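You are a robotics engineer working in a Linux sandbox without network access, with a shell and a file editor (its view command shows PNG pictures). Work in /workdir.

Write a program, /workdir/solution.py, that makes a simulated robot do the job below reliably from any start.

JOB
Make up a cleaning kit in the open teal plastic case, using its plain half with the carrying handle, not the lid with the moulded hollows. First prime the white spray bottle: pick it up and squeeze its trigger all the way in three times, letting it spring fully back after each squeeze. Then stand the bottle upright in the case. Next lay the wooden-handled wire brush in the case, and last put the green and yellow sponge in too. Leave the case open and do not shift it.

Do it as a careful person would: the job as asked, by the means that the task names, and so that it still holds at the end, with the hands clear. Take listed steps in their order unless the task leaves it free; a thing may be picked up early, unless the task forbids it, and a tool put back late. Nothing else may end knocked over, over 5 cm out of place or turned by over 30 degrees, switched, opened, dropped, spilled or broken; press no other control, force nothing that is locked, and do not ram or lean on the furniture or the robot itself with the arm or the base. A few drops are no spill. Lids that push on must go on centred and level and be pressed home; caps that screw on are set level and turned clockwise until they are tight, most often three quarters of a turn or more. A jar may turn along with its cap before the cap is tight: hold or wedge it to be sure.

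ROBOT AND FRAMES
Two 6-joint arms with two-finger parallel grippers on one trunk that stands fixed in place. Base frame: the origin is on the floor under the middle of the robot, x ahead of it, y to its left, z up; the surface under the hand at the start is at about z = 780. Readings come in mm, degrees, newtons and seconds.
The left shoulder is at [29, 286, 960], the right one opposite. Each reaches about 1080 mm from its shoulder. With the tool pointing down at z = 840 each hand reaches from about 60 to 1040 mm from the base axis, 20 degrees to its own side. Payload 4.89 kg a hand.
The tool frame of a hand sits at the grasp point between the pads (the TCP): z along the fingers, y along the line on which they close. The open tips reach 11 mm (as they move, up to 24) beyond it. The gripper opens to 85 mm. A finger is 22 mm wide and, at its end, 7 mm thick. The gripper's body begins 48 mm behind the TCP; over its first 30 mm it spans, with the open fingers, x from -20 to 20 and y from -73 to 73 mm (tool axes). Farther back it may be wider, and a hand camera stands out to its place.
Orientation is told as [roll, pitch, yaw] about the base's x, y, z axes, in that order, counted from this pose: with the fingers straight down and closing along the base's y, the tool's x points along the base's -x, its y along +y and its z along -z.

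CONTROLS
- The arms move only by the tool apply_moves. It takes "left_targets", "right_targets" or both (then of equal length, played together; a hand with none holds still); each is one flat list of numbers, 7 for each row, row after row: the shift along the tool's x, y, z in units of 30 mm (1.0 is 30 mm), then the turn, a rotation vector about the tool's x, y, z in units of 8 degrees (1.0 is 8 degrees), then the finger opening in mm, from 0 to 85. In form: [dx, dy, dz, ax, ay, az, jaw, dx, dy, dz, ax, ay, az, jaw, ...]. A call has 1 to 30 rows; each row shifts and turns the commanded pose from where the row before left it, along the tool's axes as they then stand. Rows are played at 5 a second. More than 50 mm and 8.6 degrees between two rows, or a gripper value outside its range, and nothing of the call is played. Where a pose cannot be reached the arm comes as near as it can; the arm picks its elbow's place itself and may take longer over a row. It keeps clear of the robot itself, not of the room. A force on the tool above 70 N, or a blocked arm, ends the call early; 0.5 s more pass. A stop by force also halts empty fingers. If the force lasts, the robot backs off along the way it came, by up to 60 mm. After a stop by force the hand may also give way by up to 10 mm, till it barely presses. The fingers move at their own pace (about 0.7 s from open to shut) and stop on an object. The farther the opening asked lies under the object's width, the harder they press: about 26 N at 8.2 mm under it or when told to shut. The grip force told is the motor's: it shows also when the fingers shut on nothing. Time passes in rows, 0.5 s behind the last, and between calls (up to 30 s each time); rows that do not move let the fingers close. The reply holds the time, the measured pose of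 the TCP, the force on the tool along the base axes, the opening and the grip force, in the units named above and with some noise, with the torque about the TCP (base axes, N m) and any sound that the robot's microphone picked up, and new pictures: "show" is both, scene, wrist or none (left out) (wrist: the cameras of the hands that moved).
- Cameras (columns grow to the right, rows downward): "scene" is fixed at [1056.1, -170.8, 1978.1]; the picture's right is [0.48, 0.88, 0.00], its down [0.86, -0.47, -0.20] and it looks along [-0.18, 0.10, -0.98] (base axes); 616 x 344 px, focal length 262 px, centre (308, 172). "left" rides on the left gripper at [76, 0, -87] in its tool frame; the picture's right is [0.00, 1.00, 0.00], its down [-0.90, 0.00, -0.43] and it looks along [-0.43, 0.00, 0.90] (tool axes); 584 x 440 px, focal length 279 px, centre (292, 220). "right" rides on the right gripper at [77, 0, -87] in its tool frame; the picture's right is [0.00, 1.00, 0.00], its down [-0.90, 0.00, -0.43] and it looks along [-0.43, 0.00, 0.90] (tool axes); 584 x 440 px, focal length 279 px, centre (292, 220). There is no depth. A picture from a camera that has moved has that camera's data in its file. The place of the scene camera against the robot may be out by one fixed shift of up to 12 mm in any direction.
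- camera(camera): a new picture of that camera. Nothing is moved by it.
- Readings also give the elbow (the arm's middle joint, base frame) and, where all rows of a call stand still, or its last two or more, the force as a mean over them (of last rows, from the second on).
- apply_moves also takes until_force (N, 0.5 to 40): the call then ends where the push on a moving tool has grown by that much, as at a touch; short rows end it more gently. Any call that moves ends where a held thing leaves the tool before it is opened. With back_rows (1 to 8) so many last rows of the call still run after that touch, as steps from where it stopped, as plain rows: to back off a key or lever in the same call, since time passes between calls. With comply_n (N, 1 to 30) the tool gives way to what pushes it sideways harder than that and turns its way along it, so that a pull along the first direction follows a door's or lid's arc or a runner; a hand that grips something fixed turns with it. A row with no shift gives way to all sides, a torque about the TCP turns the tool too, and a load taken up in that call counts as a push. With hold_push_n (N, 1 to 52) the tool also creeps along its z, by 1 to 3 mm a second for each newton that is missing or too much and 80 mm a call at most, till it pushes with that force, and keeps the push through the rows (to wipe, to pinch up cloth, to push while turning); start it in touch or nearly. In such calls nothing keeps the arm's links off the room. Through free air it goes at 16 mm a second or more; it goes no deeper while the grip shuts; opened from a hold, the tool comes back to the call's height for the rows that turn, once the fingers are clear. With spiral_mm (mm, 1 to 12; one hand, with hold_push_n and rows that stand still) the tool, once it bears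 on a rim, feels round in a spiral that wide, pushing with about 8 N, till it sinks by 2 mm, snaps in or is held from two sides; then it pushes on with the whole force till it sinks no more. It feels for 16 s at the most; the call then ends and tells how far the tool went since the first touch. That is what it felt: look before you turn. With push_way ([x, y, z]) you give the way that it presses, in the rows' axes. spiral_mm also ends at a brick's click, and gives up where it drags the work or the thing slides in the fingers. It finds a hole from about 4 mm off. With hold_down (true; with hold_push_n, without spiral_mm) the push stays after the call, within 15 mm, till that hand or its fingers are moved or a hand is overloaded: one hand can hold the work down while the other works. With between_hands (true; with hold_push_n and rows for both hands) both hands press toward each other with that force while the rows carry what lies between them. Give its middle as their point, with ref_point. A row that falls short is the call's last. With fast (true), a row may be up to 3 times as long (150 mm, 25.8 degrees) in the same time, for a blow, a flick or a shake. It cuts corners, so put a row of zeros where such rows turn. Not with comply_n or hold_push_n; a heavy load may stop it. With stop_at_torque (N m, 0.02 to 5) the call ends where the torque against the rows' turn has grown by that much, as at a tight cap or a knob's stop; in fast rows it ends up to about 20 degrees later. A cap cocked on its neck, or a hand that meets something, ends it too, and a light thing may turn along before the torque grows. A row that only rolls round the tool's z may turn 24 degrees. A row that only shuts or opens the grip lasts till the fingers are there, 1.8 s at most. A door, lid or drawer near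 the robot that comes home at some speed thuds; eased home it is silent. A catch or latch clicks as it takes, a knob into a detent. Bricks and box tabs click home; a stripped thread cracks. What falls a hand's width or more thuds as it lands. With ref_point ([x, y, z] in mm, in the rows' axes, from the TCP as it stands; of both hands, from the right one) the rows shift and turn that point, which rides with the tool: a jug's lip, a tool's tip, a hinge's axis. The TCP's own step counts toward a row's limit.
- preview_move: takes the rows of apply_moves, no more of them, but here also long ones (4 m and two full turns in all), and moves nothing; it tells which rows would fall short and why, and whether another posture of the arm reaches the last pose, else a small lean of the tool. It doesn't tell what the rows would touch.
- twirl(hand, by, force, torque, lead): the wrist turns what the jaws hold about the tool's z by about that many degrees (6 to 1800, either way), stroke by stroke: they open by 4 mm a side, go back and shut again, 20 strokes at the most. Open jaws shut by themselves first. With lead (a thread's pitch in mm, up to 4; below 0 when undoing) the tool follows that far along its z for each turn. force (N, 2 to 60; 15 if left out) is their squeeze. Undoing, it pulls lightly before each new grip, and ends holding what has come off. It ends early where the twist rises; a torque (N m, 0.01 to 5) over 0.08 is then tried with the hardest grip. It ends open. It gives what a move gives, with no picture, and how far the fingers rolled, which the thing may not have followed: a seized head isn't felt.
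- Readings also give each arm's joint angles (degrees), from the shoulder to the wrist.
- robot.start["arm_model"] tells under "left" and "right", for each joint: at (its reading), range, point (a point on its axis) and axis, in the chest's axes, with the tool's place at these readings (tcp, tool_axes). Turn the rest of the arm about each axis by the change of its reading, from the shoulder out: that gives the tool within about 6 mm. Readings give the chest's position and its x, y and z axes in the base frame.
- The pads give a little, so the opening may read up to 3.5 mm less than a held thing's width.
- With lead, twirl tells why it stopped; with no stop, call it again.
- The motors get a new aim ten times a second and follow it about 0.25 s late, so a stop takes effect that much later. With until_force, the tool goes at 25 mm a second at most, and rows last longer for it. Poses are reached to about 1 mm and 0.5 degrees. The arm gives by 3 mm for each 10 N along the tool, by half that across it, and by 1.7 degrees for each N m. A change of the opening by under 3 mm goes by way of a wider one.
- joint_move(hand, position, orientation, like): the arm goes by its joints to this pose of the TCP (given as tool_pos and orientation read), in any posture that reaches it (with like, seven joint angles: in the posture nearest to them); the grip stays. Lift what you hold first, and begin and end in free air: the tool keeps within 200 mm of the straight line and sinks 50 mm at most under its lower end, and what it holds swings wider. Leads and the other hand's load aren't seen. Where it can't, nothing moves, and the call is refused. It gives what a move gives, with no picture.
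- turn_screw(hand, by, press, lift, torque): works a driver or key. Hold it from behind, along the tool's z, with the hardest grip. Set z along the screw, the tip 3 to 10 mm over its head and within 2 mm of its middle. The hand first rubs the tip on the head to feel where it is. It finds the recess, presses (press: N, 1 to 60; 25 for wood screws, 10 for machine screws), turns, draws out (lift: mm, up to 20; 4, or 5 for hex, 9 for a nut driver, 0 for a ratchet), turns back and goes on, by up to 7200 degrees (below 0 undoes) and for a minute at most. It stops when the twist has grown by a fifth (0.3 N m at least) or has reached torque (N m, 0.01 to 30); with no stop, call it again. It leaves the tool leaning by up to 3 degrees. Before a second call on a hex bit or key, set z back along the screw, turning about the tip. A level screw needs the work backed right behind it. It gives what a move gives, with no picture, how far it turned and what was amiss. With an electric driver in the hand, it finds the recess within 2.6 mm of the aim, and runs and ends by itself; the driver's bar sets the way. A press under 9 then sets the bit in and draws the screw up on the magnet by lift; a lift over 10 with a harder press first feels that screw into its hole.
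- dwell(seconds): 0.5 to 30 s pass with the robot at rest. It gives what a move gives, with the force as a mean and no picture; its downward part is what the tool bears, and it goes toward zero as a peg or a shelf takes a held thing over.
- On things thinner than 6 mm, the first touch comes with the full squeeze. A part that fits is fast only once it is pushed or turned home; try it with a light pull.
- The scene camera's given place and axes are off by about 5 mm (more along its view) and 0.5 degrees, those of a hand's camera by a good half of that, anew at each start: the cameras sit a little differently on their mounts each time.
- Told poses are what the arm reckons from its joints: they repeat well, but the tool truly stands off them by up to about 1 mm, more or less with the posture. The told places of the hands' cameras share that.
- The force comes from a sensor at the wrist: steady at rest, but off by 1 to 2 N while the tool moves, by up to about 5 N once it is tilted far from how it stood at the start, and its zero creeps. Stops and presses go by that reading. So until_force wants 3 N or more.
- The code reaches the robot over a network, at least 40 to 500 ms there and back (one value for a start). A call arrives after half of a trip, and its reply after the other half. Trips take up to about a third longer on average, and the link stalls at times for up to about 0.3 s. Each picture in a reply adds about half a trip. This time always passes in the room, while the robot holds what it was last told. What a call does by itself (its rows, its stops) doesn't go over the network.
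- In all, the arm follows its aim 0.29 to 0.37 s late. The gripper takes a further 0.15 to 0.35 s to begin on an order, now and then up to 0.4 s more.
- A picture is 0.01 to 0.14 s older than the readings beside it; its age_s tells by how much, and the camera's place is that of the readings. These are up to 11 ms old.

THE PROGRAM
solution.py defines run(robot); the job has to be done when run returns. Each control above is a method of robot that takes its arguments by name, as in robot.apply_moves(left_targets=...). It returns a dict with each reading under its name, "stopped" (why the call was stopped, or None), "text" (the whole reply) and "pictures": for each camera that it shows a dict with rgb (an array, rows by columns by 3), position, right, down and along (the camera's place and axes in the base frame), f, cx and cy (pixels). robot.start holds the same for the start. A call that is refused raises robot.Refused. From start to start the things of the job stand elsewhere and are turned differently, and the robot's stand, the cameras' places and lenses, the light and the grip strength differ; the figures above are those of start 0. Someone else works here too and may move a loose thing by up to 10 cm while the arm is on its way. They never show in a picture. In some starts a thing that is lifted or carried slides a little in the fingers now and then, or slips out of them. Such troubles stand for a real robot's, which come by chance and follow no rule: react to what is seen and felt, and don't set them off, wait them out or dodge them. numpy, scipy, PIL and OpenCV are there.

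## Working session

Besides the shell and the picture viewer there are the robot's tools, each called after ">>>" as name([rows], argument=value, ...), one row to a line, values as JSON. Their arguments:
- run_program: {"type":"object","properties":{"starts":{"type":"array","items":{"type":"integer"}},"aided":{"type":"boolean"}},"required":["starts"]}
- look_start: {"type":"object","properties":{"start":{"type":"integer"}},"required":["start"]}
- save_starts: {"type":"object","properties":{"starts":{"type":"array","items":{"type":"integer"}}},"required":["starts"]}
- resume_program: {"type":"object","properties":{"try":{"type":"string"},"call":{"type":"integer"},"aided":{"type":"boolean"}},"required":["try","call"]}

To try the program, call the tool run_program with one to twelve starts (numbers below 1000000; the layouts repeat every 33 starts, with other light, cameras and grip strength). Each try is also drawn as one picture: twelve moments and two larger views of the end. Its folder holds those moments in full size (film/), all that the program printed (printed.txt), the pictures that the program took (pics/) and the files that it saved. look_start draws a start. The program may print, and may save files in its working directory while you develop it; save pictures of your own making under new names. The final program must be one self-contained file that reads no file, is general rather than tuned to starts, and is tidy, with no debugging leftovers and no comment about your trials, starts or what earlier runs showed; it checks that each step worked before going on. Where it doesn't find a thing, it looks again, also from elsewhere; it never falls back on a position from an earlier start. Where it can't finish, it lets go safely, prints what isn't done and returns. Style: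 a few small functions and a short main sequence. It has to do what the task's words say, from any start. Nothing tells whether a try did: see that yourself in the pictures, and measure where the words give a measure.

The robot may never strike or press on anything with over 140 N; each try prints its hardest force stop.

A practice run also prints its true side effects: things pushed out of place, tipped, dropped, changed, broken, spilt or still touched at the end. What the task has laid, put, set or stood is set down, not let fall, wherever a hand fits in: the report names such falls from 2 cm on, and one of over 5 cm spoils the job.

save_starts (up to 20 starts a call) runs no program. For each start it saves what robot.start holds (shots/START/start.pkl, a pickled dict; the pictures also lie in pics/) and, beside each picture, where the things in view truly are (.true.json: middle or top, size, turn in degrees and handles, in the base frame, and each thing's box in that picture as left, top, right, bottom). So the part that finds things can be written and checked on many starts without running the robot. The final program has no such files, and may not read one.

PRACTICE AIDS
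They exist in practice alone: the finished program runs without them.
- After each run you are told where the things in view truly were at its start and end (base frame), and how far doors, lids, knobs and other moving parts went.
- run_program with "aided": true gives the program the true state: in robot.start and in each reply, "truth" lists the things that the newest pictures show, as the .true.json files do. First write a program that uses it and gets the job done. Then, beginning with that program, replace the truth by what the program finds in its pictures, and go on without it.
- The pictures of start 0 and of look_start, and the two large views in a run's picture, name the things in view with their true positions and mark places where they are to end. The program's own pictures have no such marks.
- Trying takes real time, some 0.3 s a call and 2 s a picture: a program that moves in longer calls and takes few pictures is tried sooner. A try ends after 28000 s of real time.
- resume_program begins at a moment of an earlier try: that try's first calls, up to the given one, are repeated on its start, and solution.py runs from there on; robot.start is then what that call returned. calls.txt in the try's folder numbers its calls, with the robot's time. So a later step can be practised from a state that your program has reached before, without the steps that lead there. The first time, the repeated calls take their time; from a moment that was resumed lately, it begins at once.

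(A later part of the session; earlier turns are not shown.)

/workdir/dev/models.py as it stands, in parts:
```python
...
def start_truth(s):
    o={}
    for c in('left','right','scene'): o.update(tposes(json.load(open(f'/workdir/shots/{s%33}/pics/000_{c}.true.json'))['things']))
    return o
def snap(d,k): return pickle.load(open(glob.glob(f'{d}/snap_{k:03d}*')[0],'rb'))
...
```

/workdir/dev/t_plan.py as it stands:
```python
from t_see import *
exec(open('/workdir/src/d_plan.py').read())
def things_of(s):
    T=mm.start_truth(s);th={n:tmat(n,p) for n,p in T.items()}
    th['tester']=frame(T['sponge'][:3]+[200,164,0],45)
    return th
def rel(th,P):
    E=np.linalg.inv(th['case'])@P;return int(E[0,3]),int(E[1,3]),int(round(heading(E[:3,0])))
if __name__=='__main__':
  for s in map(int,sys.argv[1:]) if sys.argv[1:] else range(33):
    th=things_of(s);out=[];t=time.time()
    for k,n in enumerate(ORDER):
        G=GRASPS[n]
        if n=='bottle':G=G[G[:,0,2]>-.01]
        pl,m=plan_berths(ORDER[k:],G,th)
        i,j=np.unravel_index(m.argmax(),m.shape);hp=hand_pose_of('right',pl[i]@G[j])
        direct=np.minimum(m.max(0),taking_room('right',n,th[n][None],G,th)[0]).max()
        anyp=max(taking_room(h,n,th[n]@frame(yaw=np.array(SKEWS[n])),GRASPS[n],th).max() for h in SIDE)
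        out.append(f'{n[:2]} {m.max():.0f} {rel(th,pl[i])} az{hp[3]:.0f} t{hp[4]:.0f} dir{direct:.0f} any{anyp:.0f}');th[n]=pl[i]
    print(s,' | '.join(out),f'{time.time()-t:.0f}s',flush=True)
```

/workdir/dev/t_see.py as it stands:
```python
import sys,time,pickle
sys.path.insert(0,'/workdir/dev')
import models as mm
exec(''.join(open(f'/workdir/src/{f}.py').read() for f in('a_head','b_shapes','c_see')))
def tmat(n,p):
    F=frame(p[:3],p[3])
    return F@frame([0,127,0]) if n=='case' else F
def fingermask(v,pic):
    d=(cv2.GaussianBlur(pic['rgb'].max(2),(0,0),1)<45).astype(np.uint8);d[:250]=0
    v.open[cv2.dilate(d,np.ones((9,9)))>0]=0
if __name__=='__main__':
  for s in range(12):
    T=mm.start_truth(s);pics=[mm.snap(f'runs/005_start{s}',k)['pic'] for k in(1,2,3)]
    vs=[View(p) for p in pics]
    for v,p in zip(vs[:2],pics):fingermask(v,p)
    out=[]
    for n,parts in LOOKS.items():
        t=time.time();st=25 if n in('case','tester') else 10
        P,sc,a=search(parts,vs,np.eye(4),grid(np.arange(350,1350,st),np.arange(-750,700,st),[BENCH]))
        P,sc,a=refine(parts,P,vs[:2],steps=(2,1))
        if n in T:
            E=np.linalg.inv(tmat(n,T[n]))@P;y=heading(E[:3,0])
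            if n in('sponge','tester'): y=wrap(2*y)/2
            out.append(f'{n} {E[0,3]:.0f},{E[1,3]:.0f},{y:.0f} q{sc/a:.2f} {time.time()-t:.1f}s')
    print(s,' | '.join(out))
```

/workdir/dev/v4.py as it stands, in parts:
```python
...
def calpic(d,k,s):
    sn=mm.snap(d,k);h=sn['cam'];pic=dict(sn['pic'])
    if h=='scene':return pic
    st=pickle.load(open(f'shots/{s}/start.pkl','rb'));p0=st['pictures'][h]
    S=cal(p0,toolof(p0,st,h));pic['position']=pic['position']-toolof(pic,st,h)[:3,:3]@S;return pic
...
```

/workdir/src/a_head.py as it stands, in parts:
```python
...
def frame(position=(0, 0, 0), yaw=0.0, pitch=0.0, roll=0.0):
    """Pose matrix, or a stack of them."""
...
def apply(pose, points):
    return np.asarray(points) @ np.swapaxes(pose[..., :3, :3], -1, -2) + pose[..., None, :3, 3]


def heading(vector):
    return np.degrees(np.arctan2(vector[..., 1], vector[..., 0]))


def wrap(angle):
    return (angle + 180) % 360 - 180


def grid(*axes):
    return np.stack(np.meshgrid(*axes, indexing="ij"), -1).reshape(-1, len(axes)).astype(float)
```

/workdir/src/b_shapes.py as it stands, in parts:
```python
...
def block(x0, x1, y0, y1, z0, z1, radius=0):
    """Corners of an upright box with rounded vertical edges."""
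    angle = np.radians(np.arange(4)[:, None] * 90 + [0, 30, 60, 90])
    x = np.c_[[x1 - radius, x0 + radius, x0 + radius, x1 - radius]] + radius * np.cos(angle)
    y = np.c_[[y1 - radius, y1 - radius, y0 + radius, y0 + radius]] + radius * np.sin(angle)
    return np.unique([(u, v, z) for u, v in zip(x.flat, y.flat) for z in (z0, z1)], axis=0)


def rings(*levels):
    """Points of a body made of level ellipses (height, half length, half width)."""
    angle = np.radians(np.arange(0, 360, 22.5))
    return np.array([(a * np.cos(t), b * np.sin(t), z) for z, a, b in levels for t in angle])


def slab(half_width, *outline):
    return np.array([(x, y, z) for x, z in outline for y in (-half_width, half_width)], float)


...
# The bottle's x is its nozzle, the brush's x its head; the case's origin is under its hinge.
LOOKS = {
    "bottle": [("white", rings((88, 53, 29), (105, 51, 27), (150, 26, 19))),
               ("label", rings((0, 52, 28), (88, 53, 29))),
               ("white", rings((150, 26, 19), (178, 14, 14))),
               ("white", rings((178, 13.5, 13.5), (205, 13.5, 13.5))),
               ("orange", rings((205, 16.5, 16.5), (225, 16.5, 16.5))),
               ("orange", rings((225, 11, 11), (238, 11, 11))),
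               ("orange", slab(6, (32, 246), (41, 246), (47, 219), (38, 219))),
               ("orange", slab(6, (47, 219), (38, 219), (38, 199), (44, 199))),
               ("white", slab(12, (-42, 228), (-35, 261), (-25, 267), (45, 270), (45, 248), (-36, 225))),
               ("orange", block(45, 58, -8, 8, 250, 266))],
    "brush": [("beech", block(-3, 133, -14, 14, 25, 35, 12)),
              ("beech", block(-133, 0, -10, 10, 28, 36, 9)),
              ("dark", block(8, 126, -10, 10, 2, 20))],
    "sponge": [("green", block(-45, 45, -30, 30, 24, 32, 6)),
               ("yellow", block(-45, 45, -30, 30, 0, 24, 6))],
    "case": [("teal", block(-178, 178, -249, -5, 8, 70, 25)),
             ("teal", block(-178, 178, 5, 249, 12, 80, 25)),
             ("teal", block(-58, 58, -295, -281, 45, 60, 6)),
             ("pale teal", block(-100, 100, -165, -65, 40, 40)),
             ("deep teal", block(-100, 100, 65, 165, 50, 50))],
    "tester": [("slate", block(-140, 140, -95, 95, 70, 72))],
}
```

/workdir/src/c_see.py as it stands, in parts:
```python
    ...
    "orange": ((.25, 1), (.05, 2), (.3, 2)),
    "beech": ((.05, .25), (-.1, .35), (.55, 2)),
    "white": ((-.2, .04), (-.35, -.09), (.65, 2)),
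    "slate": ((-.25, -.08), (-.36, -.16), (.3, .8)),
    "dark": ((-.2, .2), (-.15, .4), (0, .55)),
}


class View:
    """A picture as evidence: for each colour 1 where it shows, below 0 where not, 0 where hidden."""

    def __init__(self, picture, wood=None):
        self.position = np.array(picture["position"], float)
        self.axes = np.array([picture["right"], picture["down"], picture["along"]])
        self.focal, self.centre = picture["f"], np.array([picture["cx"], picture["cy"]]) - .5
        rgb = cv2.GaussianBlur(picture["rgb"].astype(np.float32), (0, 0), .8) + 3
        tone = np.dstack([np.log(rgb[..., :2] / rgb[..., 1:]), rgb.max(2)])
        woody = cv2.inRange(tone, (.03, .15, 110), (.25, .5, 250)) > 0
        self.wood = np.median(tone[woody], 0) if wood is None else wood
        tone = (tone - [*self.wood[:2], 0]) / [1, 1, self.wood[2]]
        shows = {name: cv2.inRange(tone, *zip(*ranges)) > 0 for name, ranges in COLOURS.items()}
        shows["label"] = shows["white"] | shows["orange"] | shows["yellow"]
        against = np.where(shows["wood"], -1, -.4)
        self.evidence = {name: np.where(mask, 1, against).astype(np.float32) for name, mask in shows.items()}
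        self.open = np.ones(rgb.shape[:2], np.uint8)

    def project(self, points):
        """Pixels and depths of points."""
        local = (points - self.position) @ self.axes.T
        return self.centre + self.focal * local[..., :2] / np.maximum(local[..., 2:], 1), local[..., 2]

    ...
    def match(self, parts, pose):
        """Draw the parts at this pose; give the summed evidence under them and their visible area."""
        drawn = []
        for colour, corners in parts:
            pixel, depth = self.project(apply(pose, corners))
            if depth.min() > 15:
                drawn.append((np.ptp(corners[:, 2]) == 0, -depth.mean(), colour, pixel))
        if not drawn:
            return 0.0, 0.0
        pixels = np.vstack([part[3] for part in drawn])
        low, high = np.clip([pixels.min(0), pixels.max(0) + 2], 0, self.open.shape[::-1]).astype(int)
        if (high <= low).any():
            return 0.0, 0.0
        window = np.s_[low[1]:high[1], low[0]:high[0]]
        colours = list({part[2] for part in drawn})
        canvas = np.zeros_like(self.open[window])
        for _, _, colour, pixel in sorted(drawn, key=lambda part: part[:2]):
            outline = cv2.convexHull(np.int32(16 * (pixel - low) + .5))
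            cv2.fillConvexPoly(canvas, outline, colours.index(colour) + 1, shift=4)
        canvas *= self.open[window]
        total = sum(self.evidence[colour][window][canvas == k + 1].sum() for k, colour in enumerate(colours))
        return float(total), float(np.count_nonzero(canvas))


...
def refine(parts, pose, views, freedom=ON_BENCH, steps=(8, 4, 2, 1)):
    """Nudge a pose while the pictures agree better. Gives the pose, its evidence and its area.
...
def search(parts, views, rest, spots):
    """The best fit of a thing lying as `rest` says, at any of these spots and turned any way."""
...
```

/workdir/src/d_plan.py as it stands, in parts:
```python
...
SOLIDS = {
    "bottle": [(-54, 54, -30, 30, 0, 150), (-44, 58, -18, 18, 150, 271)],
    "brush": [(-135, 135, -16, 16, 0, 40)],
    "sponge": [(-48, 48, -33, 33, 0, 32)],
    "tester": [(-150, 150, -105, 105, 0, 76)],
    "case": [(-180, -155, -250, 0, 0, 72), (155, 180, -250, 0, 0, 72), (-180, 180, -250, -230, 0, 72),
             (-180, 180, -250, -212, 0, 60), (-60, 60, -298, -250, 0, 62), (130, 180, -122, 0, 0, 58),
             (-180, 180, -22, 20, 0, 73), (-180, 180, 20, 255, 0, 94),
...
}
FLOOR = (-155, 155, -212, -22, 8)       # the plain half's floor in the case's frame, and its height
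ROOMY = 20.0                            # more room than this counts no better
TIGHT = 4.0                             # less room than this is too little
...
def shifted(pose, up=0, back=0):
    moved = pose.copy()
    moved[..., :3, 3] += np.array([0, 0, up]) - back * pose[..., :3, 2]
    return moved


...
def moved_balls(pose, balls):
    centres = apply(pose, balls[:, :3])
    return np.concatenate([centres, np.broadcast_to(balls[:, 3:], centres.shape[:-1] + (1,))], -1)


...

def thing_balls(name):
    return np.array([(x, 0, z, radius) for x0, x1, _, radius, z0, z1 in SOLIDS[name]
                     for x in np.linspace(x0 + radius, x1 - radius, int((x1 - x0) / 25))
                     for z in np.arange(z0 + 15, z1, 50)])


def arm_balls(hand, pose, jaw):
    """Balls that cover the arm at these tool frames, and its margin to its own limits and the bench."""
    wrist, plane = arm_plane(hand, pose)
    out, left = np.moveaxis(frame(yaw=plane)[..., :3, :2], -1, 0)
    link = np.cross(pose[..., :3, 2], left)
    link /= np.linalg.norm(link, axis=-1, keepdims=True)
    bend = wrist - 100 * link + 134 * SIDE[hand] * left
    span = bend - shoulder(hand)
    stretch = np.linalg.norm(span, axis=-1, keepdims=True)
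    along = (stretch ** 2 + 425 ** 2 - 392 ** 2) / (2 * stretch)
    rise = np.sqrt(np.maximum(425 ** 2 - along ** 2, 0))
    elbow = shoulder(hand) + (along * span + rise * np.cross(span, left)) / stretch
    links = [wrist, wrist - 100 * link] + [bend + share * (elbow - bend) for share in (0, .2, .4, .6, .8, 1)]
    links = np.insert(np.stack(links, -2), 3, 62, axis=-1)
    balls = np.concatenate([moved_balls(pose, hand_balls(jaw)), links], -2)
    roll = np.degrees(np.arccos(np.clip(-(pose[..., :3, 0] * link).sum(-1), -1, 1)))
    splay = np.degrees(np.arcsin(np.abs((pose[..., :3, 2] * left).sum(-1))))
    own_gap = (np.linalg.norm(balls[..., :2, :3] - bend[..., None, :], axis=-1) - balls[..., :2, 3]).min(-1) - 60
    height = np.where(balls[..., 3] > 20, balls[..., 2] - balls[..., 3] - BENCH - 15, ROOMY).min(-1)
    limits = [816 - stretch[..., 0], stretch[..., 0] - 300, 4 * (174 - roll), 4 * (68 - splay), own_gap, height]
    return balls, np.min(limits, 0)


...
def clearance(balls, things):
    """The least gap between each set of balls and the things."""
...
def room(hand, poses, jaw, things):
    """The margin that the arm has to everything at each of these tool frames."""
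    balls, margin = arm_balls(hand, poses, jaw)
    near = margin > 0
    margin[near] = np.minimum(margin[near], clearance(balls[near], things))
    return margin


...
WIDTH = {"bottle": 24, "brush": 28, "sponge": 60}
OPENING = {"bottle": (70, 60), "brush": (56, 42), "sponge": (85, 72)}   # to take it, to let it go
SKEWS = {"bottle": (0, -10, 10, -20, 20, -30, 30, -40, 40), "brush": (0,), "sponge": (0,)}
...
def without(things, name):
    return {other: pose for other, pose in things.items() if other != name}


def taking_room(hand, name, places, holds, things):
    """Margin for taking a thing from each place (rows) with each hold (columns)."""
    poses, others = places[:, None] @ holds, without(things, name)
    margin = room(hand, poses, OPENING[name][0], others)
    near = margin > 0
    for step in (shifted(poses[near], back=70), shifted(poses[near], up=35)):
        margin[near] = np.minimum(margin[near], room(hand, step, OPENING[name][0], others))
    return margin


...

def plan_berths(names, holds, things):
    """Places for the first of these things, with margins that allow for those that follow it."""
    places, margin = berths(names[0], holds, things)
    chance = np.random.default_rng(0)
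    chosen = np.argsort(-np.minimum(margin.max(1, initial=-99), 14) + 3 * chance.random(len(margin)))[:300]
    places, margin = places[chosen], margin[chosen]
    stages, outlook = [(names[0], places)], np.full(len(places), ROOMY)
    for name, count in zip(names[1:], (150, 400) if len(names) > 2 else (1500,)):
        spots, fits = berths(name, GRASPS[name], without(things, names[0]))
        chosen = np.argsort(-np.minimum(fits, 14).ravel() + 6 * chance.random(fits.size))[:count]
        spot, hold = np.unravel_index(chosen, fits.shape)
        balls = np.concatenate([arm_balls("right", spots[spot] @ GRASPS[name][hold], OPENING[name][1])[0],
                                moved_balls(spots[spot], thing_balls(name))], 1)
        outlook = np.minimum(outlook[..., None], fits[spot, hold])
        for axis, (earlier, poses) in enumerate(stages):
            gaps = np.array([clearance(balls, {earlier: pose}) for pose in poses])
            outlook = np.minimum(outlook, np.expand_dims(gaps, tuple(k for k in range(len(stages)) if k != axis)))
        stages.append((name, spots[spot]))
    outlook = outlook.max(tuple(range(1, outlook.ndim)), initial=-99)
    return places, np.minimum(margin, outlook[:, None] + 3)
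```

View /workdir/view/a.png

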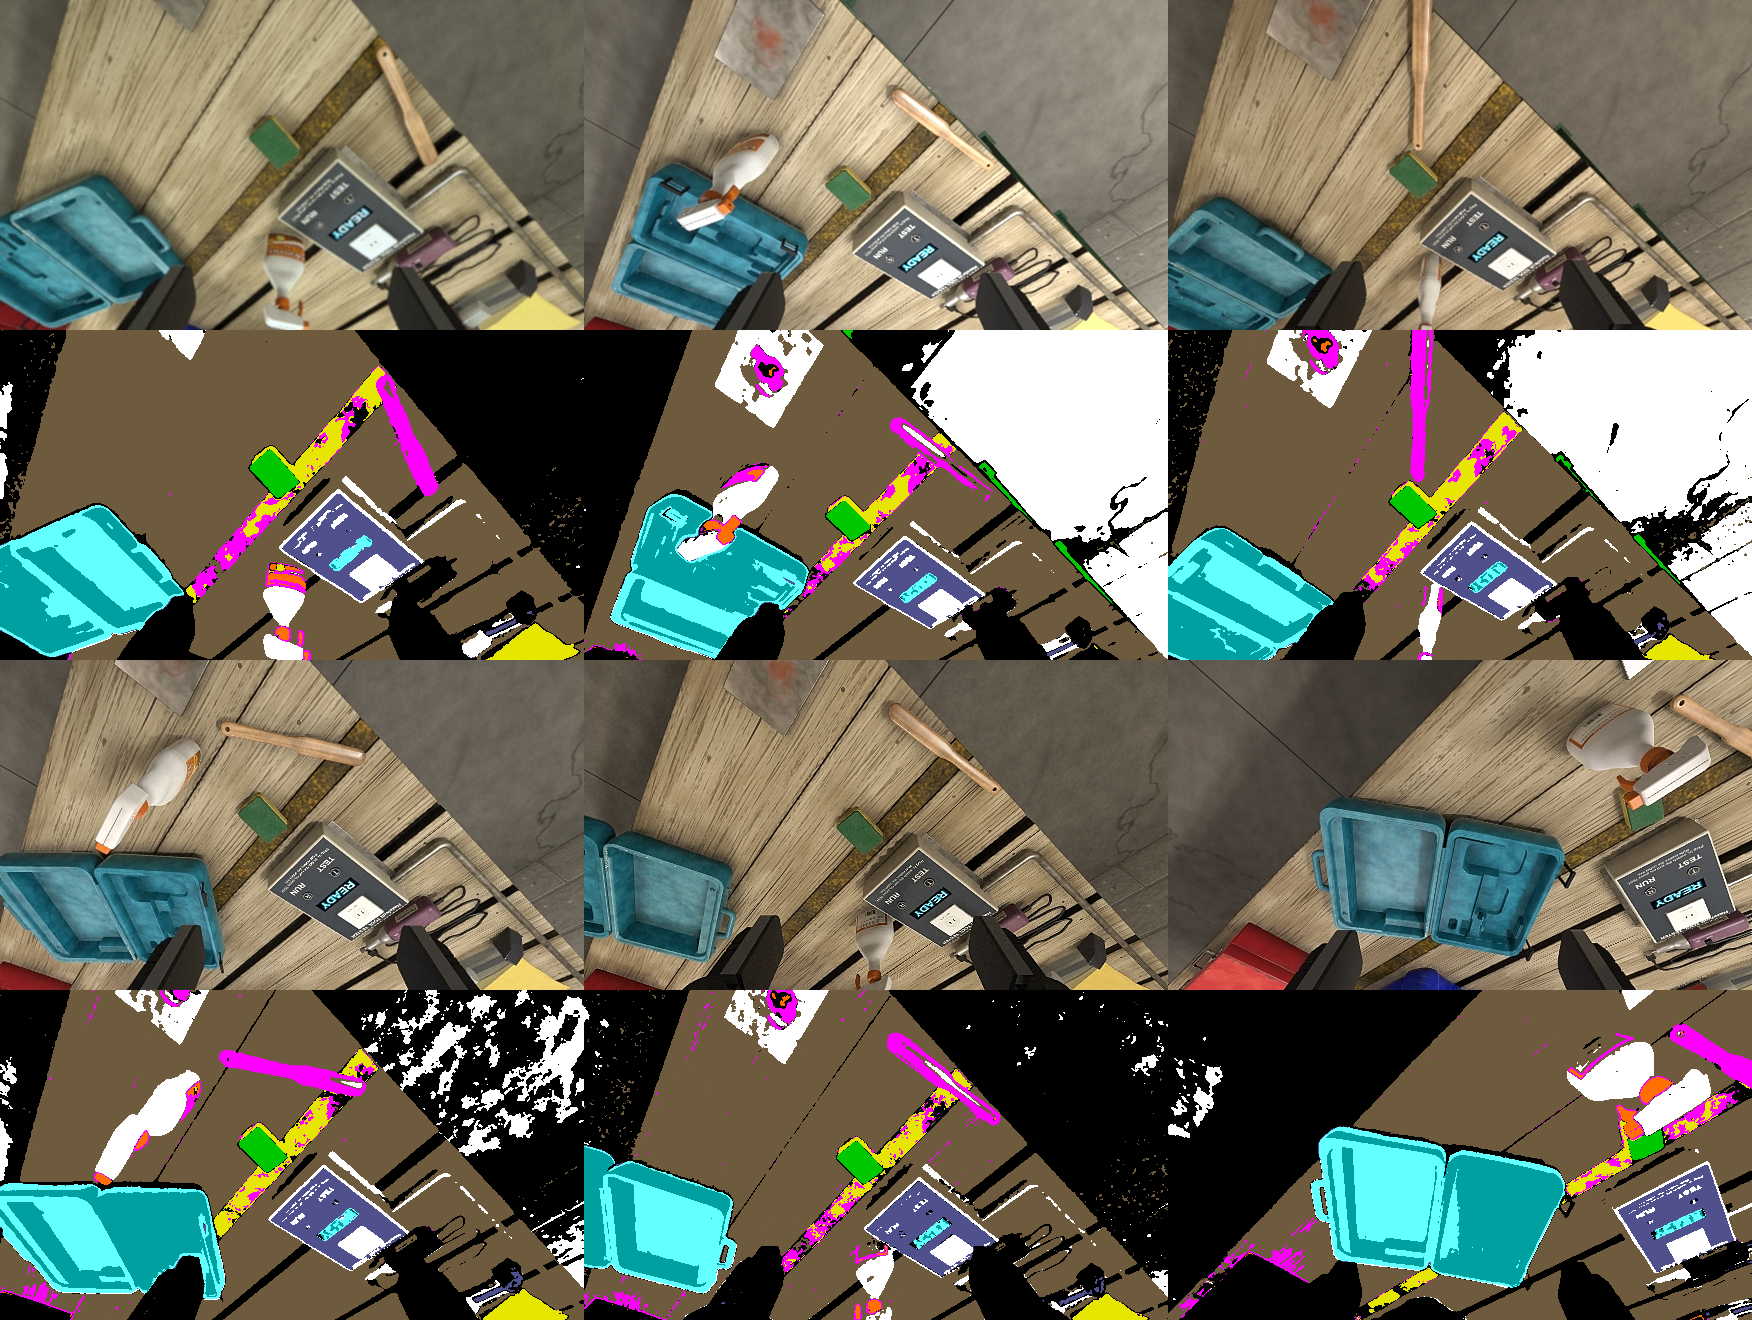

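```bash
cd /workdir; cat > dev/t_dims.py <<'E'
from v4 import *
import pickle
data=[]
for s in range(12):
    for k in(1,2):
        p=calpic(f'runs/005_start{s}',k,s);data.append((s,p))
for k in range(1,14):
    p=calpic('runs/003_start0',k,0)
    if p['rgb'].shape[0]==440:data.append((0,p))
pickle.dump(data,open('dev/calpics.pkl','wb'))
print(len(data))
E
python3 dev/t_dims.py
cat > dev/t_dims2.py <<'E'
from t_see import *
data=pickle.load(open('dev/calpics.pkl','rb'))
V=[]
for s,p in data:
    v=View(p);fingermask(v,p);V.append((v,{n:tmat(n,q) for n,q in mm.start_truth(s).items()}))
def case(q):
    return [("teal", block(-q[0], q[0], q[1], 0, q[2], q[3], q[4])),("teal", block(-q[5], q[5], 0, q[6], q[7], q[8], q[4])),("teal", block(-q[9], q[9], q[10], q[10]+q[11], q[12], q[13], 3))]
def opt(f,q,name,steps=(4,2,1)):
    q=np.array(q,float);sc=lambda q:sum(v.match(f(q),T[name])[0]/ (v.focal/np.linalg.norm(v.position-T[name][:3,3]))**2 for v,T in V)
    best=sc(q)
    for st in steps:
        for it in range(8):
            b0=best
            for i in range(len(q)):
                for d in(st,-st):
                    r=q.copy();r[i]+=d;x=sc(r)
                    if x>best:best,q=x,r
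            if b0==best:break
    print(name,q,best)
opt(case,[178,-249,8,70,25,178,249,12,80,58,-287,12,40,55],'case')
opt(lambda q:[("green", block(-q[0], q[0], -q[1], q[1], q[2], q[3], q[4])),("yellow", block(-q[0], q[0], -q[1], q[1], 0, q[2], q[4]))],[45,30,24,32,6],'sponge',(2,1))
# colour statistics of brush and beam
A=[];B=[]
for (s,p),(v,T) in zip(data,V):
    rgb = cv2.GaussianBlur(p["rgb"].astype(np.float32), (0, 0), .8) + 3
    tone = np.dstack([np.log(rgb[..., :2] / rgb[..., 1:]), rgb.max(2)]);tone=(tone - [*v.wood[:2], 0]) / [1, 1, v.wood[2]]
    px,d=v.project(apply(T['brush'],grid(range(-120,121,5),[-6,0,6],[36])))
    ok=(d>30)&(px>0).all(1)&(px<[583,439]).all(1);px=np.int32(px[ok]+.5);px=px[v.open[px[:,1],px[:,0]]>0]
    if len(px)>50: t=tone[px[:,1],px[:,0]];print(s,'brush',np.percentile(t,[5,50,95],axis=0).T.round(2).tolist(),v.wood.round(2))
    m=(v.evidence['beech']>0)&(cv2.dilate((v.evidence['yellow']>0).astype(np.uint8),np.ones((7,7)))>0);B.append(tone[m])
print(np.percentile(np.vstack(B),[5,25,50,75,95],axis=0).T.round(2))
E
python3 dev/t_dims2.py
```

```text
37
case [ 179. -253.   16.   69.   27.  176.  258.   25.   90.   55. -288.   16.
   45.   53.] 5802349.398739966
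sponge [47. 32. 30. 30. 11.] 211460.20385857526
0 brush [[0.02, 0.09, 0.13], [-0.03, 0.06, 0.11], [1.0, 1.18, 1.3]] [1.0000e-01 2.3000e-01 1.8887e+02]
0 brush [[0.04, 0.08, 0.11], [0.02, 0.07, 0.09], [1.05, 1.26, 1.31]] [1.3000e-01 2.6000e-01 1.9584e+02]
1 brush [[-0.02, 0.09, 0.12], [-0.15, 0.02, 0.09], [1.0, 1.2, 1.4]] [5.0000e-02 2.1000e-01 1.3338e+02]
2 brush [[0.05, 0.09, 0.12], [-0.01, 0.05, 0.09], [1.03, 1.18, 1.26]] [8.0000e-02 2.6000e-01 1.7344e+02]
3 brush [[0.09, 0.12, 0.15], [0.08, 0.12, 0.16], [1.11, 1.24, 1.38]] [1.4000e-01 2.4000e-01 1.7061e+02]
3 brush [[-0.91, -0.01, 0.09], [-0.34, -0.04, 0.07], [0.83, 1.17, 1.24]] [1.3000e-01 2.4000e-01 2.0836e+02]
4 brush [[-0.09, 0.04, 0.11], [-0.18, 0.03, 0.08], [1.03, 1.3, 1.33]] [1.0000e-01 2.1000e-01 1.9429e+02]
5 brush [[0.02, 0.12, 0.15], [0.07, 0.13, 0.16], [1.11, 1.28, 1.34]] [1.5000e-01 2.5000e-01 1.9174e+02]
5 brush [[-0.13, -0.02, 0.15], [-0.2, -0.07, 0.16], [0.83, 1.17, 1.24]] [1.8000e-01 2.9000e-01 2.0148e+02]
6 brush [[0.07, 0.11, 0.13], [-0.03, 0.08, 0.11], [1.05, 1.2, 1.29]] [9.0000e-02 2.5000e-01 1.8171e+02]
6 brush [[0.09, 0.11, 0.12], [0.04, 0.08, 0.1], [1.09, 1.23, 1.3]] [6.0000e-02 2.5000e-01 1.5805e+02]
7 brush [[0.1, 0.12, 0.16], [0.05, 0.12, 0.16], [0.85, 1.09, 1.21]] [1.1000e-01 2.4000e-01 1.7068e+02]
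7 brush [[-0.02, 0.04, 0.09], [-0.14, -0.05, 0.04], [1.08, 1.25, 1.34]] [1.000e-01 2.300e-01 1.524e+02]
8 brush [[0.02, 0.09, 0.13], [-0.06, 0.06, 0.14], [1.01, 1.17, 1.38]] [1.3000e-01 2.5000e-01 1.7139e+02]
8 brush [[-0.06, 0.05, 0.1], [-0.1, -0.03, 0.08], [1.1, 1.22, 1.3]] [1.0000e-01 2.3000e-01 1.9631e+02]
9 brush [[-0.02, 0.07, 0.12], [-0.12, -0.02, 0.09], [1.01, 1.21, 1.48]] [1.4000e-01 2.7000e-01 1.6126e+02]
10 brush [[0.02, 0.1, 0.12], [-0.08, 0.07, 0.1], [1.04, 1.17, 1.3]] [1.2000e-01 2.3000e-01 1.6807e+02]
10 brush [[0.07, 0.09, 0.13], [-0.01, 0.03, 0.13], [1.01, 1.26, 1.37]] [1.3000e-01 2.3000e-01 1.6537e+02]
11 brush [[-0.06, 0.05, 0.12], [-0.09, 0.04, 0.08], [1.02, 1.18, 1.21]] [1.1000e-01 2.2000e-01 2.1279e+02]
11 brush [[0.07, 0.09, 0.11], [-0.0, 0.05, 0.08], [1.08, 1.16, 1.24]] [9.0000e-02 2.1000e-01 2.0111e+02]
0 brush [[0.09, 0.11, 0.13], [0.09, 0.11, 0.14], [1.16, 1.34, 1.42]] [1.2000e-01 2.4000e-01 1.7287e+02]
0 brush [[-0.05, 0.05, 0.08], [-0.12, 0.07, 0.1], [0.66, 1.24, 1.26]] [1.1000e-01 2.2000e-01 2.0375e+02]
0 brush [[-0.11, -0.07, 0.05], [-0.2, -0.15, 0.04], [0.67, 1.18, 1.46]] [1.2000e-01 2.3000e-01 1.7264e+02]
0 brush [[-0.1, -0.05, 0.1], [-0.17, -0.1, 0.13], [0.68, 1.4, 1.59]] [1.0000e-01 1.9000e-01 1.6056e+02]
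0 brush [[0.04, 0.11, 0.15], [-0.06, 0.09, 0.14], [0.8, 1.08, 1.27]] [1.1000e-01 2.4000e-01 1.6927e+02]
0 brush [[0.02, 0.08, 0.12], [-0.04, 0.04, 0.14], [1.04, 1.21, 1.34]] [1.0000e-01 2.3000e-01 1.8433e+02]
0 brush [[0.03, 0.1, 0.13], [-0.05, 0.07, 0.11], [1.01, 1.25, 1.43]] [1.2000e-01 2.6000e-01 1.5738e+02]
[[0.06 0.08 0.09 0.1  0.19]
 [0.07 0.2  0.26 0.31 0.34]
 [0.56 0.59 0.63 0.71 1.  ]]
```

```bash
cd /workdir; python3 - <<'E'
import re
p='src/b_shapes.py';s=open(p).read()
a=s.index('LOOKS = {')
s=s[:a]+'''LOOKS = {
    "bottle": [("orange", rings((205, 16.5, 16.5), (225, 16.5, 16.5))),
               ("orange", rings((225, 11, 11), (238, 11, 11))),
               ("orange", slab(6, (32, 246), (41, 246), (47, 219), (38, 219))),
               ("orange", slab(6, (47, 219), (38, 219), (38, 199), (44, 199))),
               ("orange", block(45, 58, -8, 8, 250, 266)),
               ("white", slab(12, (-42, 228), (-35, 261), (-25, 267), (45, 270), (45, 248), (-36, 225))),
               ("white", rings((178, 13.5, 13.5), (205, 13.5, 13.5))),
               ("white", rings((150, 26, 19), (178, 14, 14))),
               ("white", rings((88, 53, 29), (105, 51, 27), (150, 26, 19))),
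               ("label", rings((0, 52, 28), (88, 53, 29)))],
    "brush": [("beech", block(-3, 133, -14, 14, 25, 35, 12)),
              ("beech", block(-133, 0, -10, 10, 28, 36, 9)),
              ("dark", block(8, 126, -10, 10, 2, 20))],
    "sponge": [("green", block(-45, 45, -30, 30, 26, 31, 8)),
               ("yellow", block(-45, 45, -30, 30, 0, 26, 8))],
    "case": [("teal", block(-179, 179, -253, 0, 16, 69, 27)),
             ("teal", block(-176, 176, 0, 258, 25, 90, 27)),
             ("teal", block(-55, 55, -288, -272, 45, 53, 3)),
             ("pale teal", block(-100, 100, -165, -65, 40, 40)),
             ("deep teal", block(-100, 100, 65, 165, 50, 50))],
    "tester": [("slate", block(-145, 145, -94, 94, 70, 72))],
}


'''
open(p,'w').write(s)
p='src/c_see.py';s=open(p).read()
s=s.replace('"beech": ((.05, .25), (-.1, .35), (.55, 2)),','"beech": ((.05, .25), (-.1, .22), (.75, 2)),')
s=s.replace('''    "dark": ((-.2, .2), (-.15, .4), (0, .55)),
}
''','''    "dark": ((-.2, .2), (-.15, .4), (0, .55)),
}
WEIGHT = {"orange": 3}                  # nothing else here is orange, while much is pale
''')
s=s.replace('''        woody = cv2.inRange(tone, (.03, .15, 110), (.25, .5, 250)) > 0
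        self.wood = np.median(tone[woody], 0) if wood is None else wood
''','''        woody = cv2.inRange(tone, (.02, .15, 100), (.25, .5, 250)) > 0
        self.wood = np.median(tone[woody], 0) if woody.mean() > .12 else wood
''')
s=s.replace('def __init__(self, picture, wood=None):','def __init__(self, picture, wood=(.11, .24, 175)):')
s=s.replace('''        self.open = np.ones''','''        self.evidence["beech"][(tone[..., 2] > 1.18) & ~shows["beech"]] = 0      # glare on the varnish
        self.open = np.ones''')
s=s.replace('''        total = sum(self.evidence[colour][window][canvas == k + 1].sum() for k, colour in enumerate(colours))
        return float(total), float(np.count_nonzero(canvas))
''','''        under = {colour: self.evidence[colour][window][canvas == k + 1] for k, colour in enumerate(colours)}
        return sum(WEIGHT.get(colour, 1) * np.array([seen.sum(), seen.size]) for colour, seen in under.items())
''')
open(p,'w').write(s)
E
cat > dev/t_see2.py <<'E'
from t_see import *
data=pickle.load(open('dev/calpics.pkl','rb'))
for s in range(12):
    T=mm.start_truth(s);pics=[p for k,p in data[:24] if k==s]+[mm.snap(f'runs/005_start{s}',3)['pic']]
    vs=[View(p) for p in pics]
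    for v,p in zip(vs[:2],pics):fingermask(v,p)
    out=[]
    for n,parts in LOOKS.items():
        t=time.time();st=25 if n in('case','tester') else 10
        P,sc,a=search(parts,vs,np.eye(4),grid(np.arange(350,1350,st),np.arange(-750,700,st),[BENCH]))
        P,sc,a=refine(parts,P,vs[:2],steps=(2,1))
        if n=='tester':T[n]=np.r_[T['sponge'][:3]+[200,164,0],45]
        E=np.linalg.inv(tmat(n,T[n]))@P;y=heading(E[:3,0])
        if n in('sponge','tester'): y=wrap(2*y)/2
        out.append(f'{n} {E[0,3]:.0f},{E[1,3]:.0f},{y:.0f} q{sc/a:.2f} {time.time()-t:.1f}s')
    print(s,' | '.join(out))
E
python3 dev/t_see2.py
```

```text
0 bottle 2,-1,0 q0.65 1.8s | brush -1,1,-0 q0.77 1.1s | sponge 1,0,2 q0.93 0.5s | case -1,-2,-0 q0.86 1.5s | tester 0,-0,-1 q0.50 0.3s
1 bottle 3,1,0 q0.69 1.8s | brush -3,-1,1 q0.78 0.6s | sponge 0,-0,0 q0.61 0.6s | case -0,1,1 q0.95 1.2s | tester -5,0,1 q0.53 0.3s
2 bottle 0,-0,0 q0.56 1.9s | brush -5,1,0 q0.89 0.7s | sponge -3,-1,0 q0.88 0.4s | case 5,-1,-1 q0.87 1.2s | tester -6,0,0 q0.52 0.2s
3 bottle -1,-0,-0 q0.55 1.4s | brush 2,0,1 q0.50 0.4s | sponge -1,2,-1 q0.92 0.3s | case 1,0,0 q0.97 1.1s | tester -4,2,-0 q0.52 0.2s
4 bottle 0,-5,3 q0.63 1.4s | brush -6,3,-1 q0.50 0.5s | sponge 3,-3,-0 q0.38 0.4s | case 6,-5,0 q0.87 1.1s | tester 2,1,0 q0.57 0.2s
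5 bottle -2,2,-3 q0.52 1.2s | brush -3,1,0 q0.39 0.7s | sponge 1,-2,-0 q0.94 0.3s | case 2,4,-0 q0.83 1.0s | tester -1,-2,-1 q0.48 0.2s
6 bottle -3,3,-3 q0.60 1.4s | brush -10,0,-0 q0.89 0.5s | sponge 4,0,-1 q0.96 0.3s | case 0,2,0 q0.81 1.4s | tester 1,-0,1 q0.55 0.2s
7 bottle -2,0,-1 q0.60 1.3s | brush -3,3,-1 q0.64 0.7s | sponge -1,-1,-0 q0.95 0.5s | case 0,2,0 q0.94 1.3s | tester -1,-1,1 q0.56 0.3s
8 bottle 5,-1,-2 q0.35 1.8s | brush -6,4,0 q0.65 0.7s | sponge -1,-3,-0 q0.95 0.5s | case 1,5,0 q0.90 1.4s | tester -2,-4,-0 q0.56 0.3s
9 bottle 2,7,-6 q0.31 2.1s | brush -3,1,0 q0.68 0.6s | sponge 3,0,0 q0.93 0.5s | case 2,-2,-0 q0.95 1.6s | tester -2,-2,-0 q0.60 0.3s
10 bottle -3,3,-1 q0.67 1.8s | brush 2,2,0 q0.86 0.7s | sponge 0,3,0 q0.57 0.5s | case 0,4,-0 q0.94 1.3s | tester -1,5,1 q0.59 0.2s
11 bottle -1,0,-2 q0.50 2.2s | brush -3,-0,-0 q0.53 0.6s | sponge -2,-3,-2 q0.96 0.4s | case 4,4,-1 q0.88 1.3s | tester -6,-3,-1 q0.56 0.3s
```

```bash
cd /workdir; cp src/d_plan.py dev/d_plan_old.py; python3 - <<'E'
p='src/d_plan.py';s=open(p).read()
s=s.replace('"tester": [(-150, 150, -105, 105, 0, 76)],','"tester": [(-152, 152, -102, 102, 0, 76)],')
s=s.replace('(-60, 60, -298, -250, 0, 62), (130, 180, -122, 0, 0, 58),','(-60, 60, -290, -250, 0, 62), (132, 180, -128, 0, 0, 58),')
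s=s.replace('''FLOOR = (-155, 155, -212, -22, 8)       # the plain half's floor in the case's frame, and its height
''','''FLOOR = np.array([0, -116, 8])          # the middle of the plain half's floor in the case's frame
''')
a=s.index('def thing_balls');b=s.index('def arm_balls')
s=s[:a]+'''def thing_balls(name):
    """Balls that fill out a loose thing."""
    centres = np.vstack([grid(np.linspace(x0 + 13, x1 - 13, (x1 - x0) // 20), [y0 + 13, y1 - 13],
                              np.linspace(z0 + 13, z1 - 13, 1 + (z1 - z0) // 50))
                         for x0, x1, y0, y1, z0, z1 in SOLIDS[name]])
    return np.insert(centres, 3, 13, axis=1)


'''+s[b:]
s=s.replace('"brush": (56, 42)','"brush": (50, 42)')
a=s.index('def taking_room');b=s.index('def plan_berths')
s=s[:a]+'''def working_room(hand, name, places, holds, things, jaw):
    """Margin for coming straight down to a thing at each place (rows) with each hold (columns)."""
    poses, others = places[:, None] @ holds, without(things, name)
    margin = room(hand, poses, jaw, others)
    for up in (HOVER, HOVER / 2):
        near = margin > 0
        margin[near] = np.minimum(margin[near], room(hand, shifted(poses[near], up), jaw, others))
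    return margin


def berths(name, holds, things):
    """Places along either side of the case's floor, and the right arm's margin for each with each hold."""
    if name == "brush":
        spots = grid(range(-12, 13, 6), np.r_[-61:-26:6, 25:44:6], [0, -4, 4, -8, 8, 180, 176, 184, 172, 188])
    else:
        spots = grid(np.r_[-110:-29:10, 30:111:10], np.r_[-56:-25:10, 23:59:7], range(0, 360, 15))
    places = things["case"] @ frame(FLOOR + np.insert(spots[:, :2], 2, 0, axis=1), spots[:, 2])
    own = clearance(moved_balls(places, thing_balls(name)), without(things, name))
    places, own = places[own > 0], own[own > 0]
    return places, np.minimum(working_room("right", name, places, holds, things, OPENING[name][1]), own[:, None])


'''+s[b:]
s=s.replace('ROOMY = 20.0 ','HOVER = 90.0                            # the hand comes down on things from this far above\nROOMY = 20.0 ')
open(p,'w').write(s)
p='dev/t_plan.py';s=open(p).read()
s=s.replace("taking_room('right',n,th[n][None],G,th)","working_room('right',n,th[n][None],G,th,OPENING[n][0])").replace("GRASPS[n],th).max()","GRASPS[n],th,OPENING[n][0]).max()").replace('taking_room','working_room')
open(p,'w').write(s)
E
(python3 dev/t_plan.py $(seq 0 16) > /tmp/p1 &  python3 dev/t_plan.py $(seq 17 32) > /tmp/p2; wait); cat /tmp/p1 /tmp/p2
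```

```text
0 bo 11 (60, -78, 0) az-16 t40 dir11 any20 | br 11 (-6, -152, 180) az-16 t10 dir7 any20 | sp 8 (-70, -79, -90) az-106 t-40 dir8 any20 9s
1 bo 9 (-79, -79, 0) az-33 t10 dir9 any20 | br 11 (-5, -153, 0) az-33 t-10 dir6 any20 | sp 9 (60, -79, -90) az-123 t-20 dir9 any20 10s
2 bo 12 (-80, -72, 180) az17 t40 dir-40 any20 | br 12 (-6, -147, -8) az-171 t-10 dir-16 any20 | sp 9 (60, -79, -90) az107 t-20 dir9 any20 9s
3 bo 6 (59, -65, 0) az68 t10 dir6 any20 | br 11 (-6, -153, 180) az-112 t-10 dir10 any19 | sp 8 (-80, -79, -90) az-22 t0 dir8 any20 8s
4 bo 8 (69, -86, -45) az1 t60 dir8 any20 | br 6 (-12, -158, 172) az-142 t-40 dir4 any20 | sp 5 (-70, -78, -105) az121 t-20 dir4 any20 4s
5 bo 3 (-80, -86, 150) az65 t40 dir-7 any20 | br 8 (0, -159, 4) az99 t10 dir8 any20 | sp 9 (60, -79, -90) az5 t20 dir9 any20 6s
6 bo 8 (-79, -79, 15) az-49 t20 dir8 any20 | br 12 (-5, -153, 0) az-64 t0 dir-17 any20 | sp 9 (60, -79, -90) az-154 t-20 dir9 any20 9s
7 bo 8 (-80, -79, 165) az73 t60 dir-79 any20 | br 11 (-6, -153, 0) az88 t10 dir11 any20 | sp 9 (60, -79, -90) az-2 t20 dir9 any20 7s
8 bo 12 (-80, -65, 180) az31 t70 dir-109 any13 | br 12 (6, -153, 172) az23 t10 dir12 any20 | sp 9 (70, -86, 135) az-14 t0 dir9 any20 8s
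9 bo 11 (-80, -71, 180) az-31 t30 dir-270 any20 | br 12 (-5, -146, -8) az141 t-10 dir12 any20 | sp 9 (60, -78, -90) az59 t-20 dir9 any20 9s
10 bo 11 (60, -78, 0) az-5 t40 dir11 any20 | br 11 (-6, -152, 180) az-5 t10 dir11 any20 | sp 8 (-69, -78, -90) az-95 t-40 dir8 any20 9s
11 bo 11 (-80, -93, -165) az-34 t30 dir11 any20 | br 9 (-6, -158, 4) az135 t-10 dir9 any20 | sp 9 (59, -78, 90) az-139 t-10 dir9 any20 8s
12 bo 10 (-80, -72, 180) az48 t40 dir10 any20 | br 12 (-6, -153, 0) az-132 t0 dir11 any20 | sp 9 (49, -79, -90) az138 t-40 dir9 any20 8s
13 bo 9 (-80, -71, 180) az71 t30 dir9 any20 | br 12 (-5, -146, -8) az-117 t-10 dir12 any20 | sp 9 (59, -79, -90) az161 t-20 dir9 any20 11s
14 bo 12 (-80, -65, 180) az-39 t30 dir12 any20 | br 12 (-6, -147, -8) az133 t-10 dir12 any20 | sp 9 (60, -79, -90) az51 t-20 dir9 any20 8s
15 bo 9 (-80, -79, 0) az-33 t10 dir-51 any20 | br 11 (-6, -153, 0) az-33 t-10 dir11 any20 | sp 9 (60, -79, -90) az-123 t-20 dir9 any20 9s
16 bo 8 (-80, -86, 180) az-53 t10 dir8 any20 | br 11 (-6, -153, 0) az127 t-10 dir7 any20 | sp 9 (59, -79, -90) az37 t-10 dir9 any20 10s
17 bo 6 (60, -85, -15) az39 t10 dir-183 any20 | br 10 (-6, -152, 180) az-126 t-20 dir10 any20 | sp 8 (-80, -78, -90) az-36 t0 dir5 any20 10s
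18 bo 9 (-80, -72, 180) az58 t40 dir-107 any20 | br 12 (-6, -153, 0) az-122 t0 dir12 any20 | sp 9 (50, -79, -90) az148 t-40 dir9 any20 10s
19 bo 10 (60, -93, 15) az-3 t70 dir-5 any20 | br 8 (-5, -158, 172) az154 t-40 dir8 any20 | sp 5 (-59, -78, 75) az-123 t-30 dir5 any20 5s
20 bo 8 (-80, -78, 15) az-28 t30 dir-71 any20 | br 12 (-6, -152, 0) az-43 t0 dir4 any20 | sp 9 (49, -78, -90) az-133 t-40 dir7 any20 7s
21 bo 10 (-79, -72, 180) az-48 t50 dir-9 any20 | br 11 (-6, -147, -4) az128 t-30 dir8 any20 | sp 8 (70, -79, 90) az-138 t0 dir8 any20 6s
22 bo 9 (-80, -79, 165) az-64 t20 dir-7 any20 | br 11 (-6, -153, 0) az-49 t10 dir11 any20 | sp 9 (60, -79, -90) az41 t-20 dir9 any20 7s
23 bo 8 (-80, -78, 165) az-68 t10 dir-7 any20 | br 11 (-6, -152, 0) az-53 t10 dir11 any20 | sp 9 (60, -78, -90) az37 t-20 dir9 any20 9s
24 bo 8 (-80, -93, 165) az65 t70 dir-1 any20 | br 9 (0, -159, 4) az84 t10 dir-9 any-4 | sp 9 (59, -79, -90) az-10 t20 dir9 any20 5s
25 bo 10 (-79, -71, 180) az40 t40 dir-9 any20 | br 12 (-5, -146, -8) az-148 t-10 dir11 any20 | sp 9 (60, -78, -90) az130 t-20 dir9 any20 9s
26 bo 12 (-60, -79, 165) az46 t70 dir12 any20 | br 10 (-6, -153, -4) az-123 t-10 dir10 any20 | sp 8 (59, -79, 150) az-149 t-30 dir7 any20 7s
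27 bo 10 (-80, -71, 180) az49 t40 dir-68 any20 | br 12 (-6, -146, -8) az-139 t-10 dir9 any9 | sp 9 (59, -79, -90) az139 t-20 dir9 any20 10s
28 bo 12 (-80, -72, 180) az26 t50 dir12 any20 | br 12 (-6, -153, 0) az-154 t0 dir-2 any20 | sp 9 (50, -79, -90) az116 t-40 dir9 any20 8s
29 bo 11 (-80, -65, 180) az-21 t50 dir11 any20 | br 12 (0, -147, 172) az-29 t30 dir11 any20 | sp 9 (60, -79, -90) az69 t-10 dir9 any20 8s
30 bo 8 (-80, -79, 165) az92 t60 dir-229 any20 | br 11 (-6, -153, 0) az107 t10 dir11 any20 | sp 9 (50, -79, -90) az-163 t-40 dir9 any20 11s
31 bo 8 (-80, -78, 165) az65 t50 dir8 any20 | br 11 (-6, -152, 0) az80 t10 dir10 any20 | sp 9 (60, -78, -90) az-10 t20 dir9 any20 10s
32 bo 9 (-80, -79, 0) az-49 t20 dir9 any20 | br 11 (-6, -153, 0) az-49 t-10 dir-0 any20 | sp 9 (60, -79, -90) az-139 t-20 dir9 any20 10s
```

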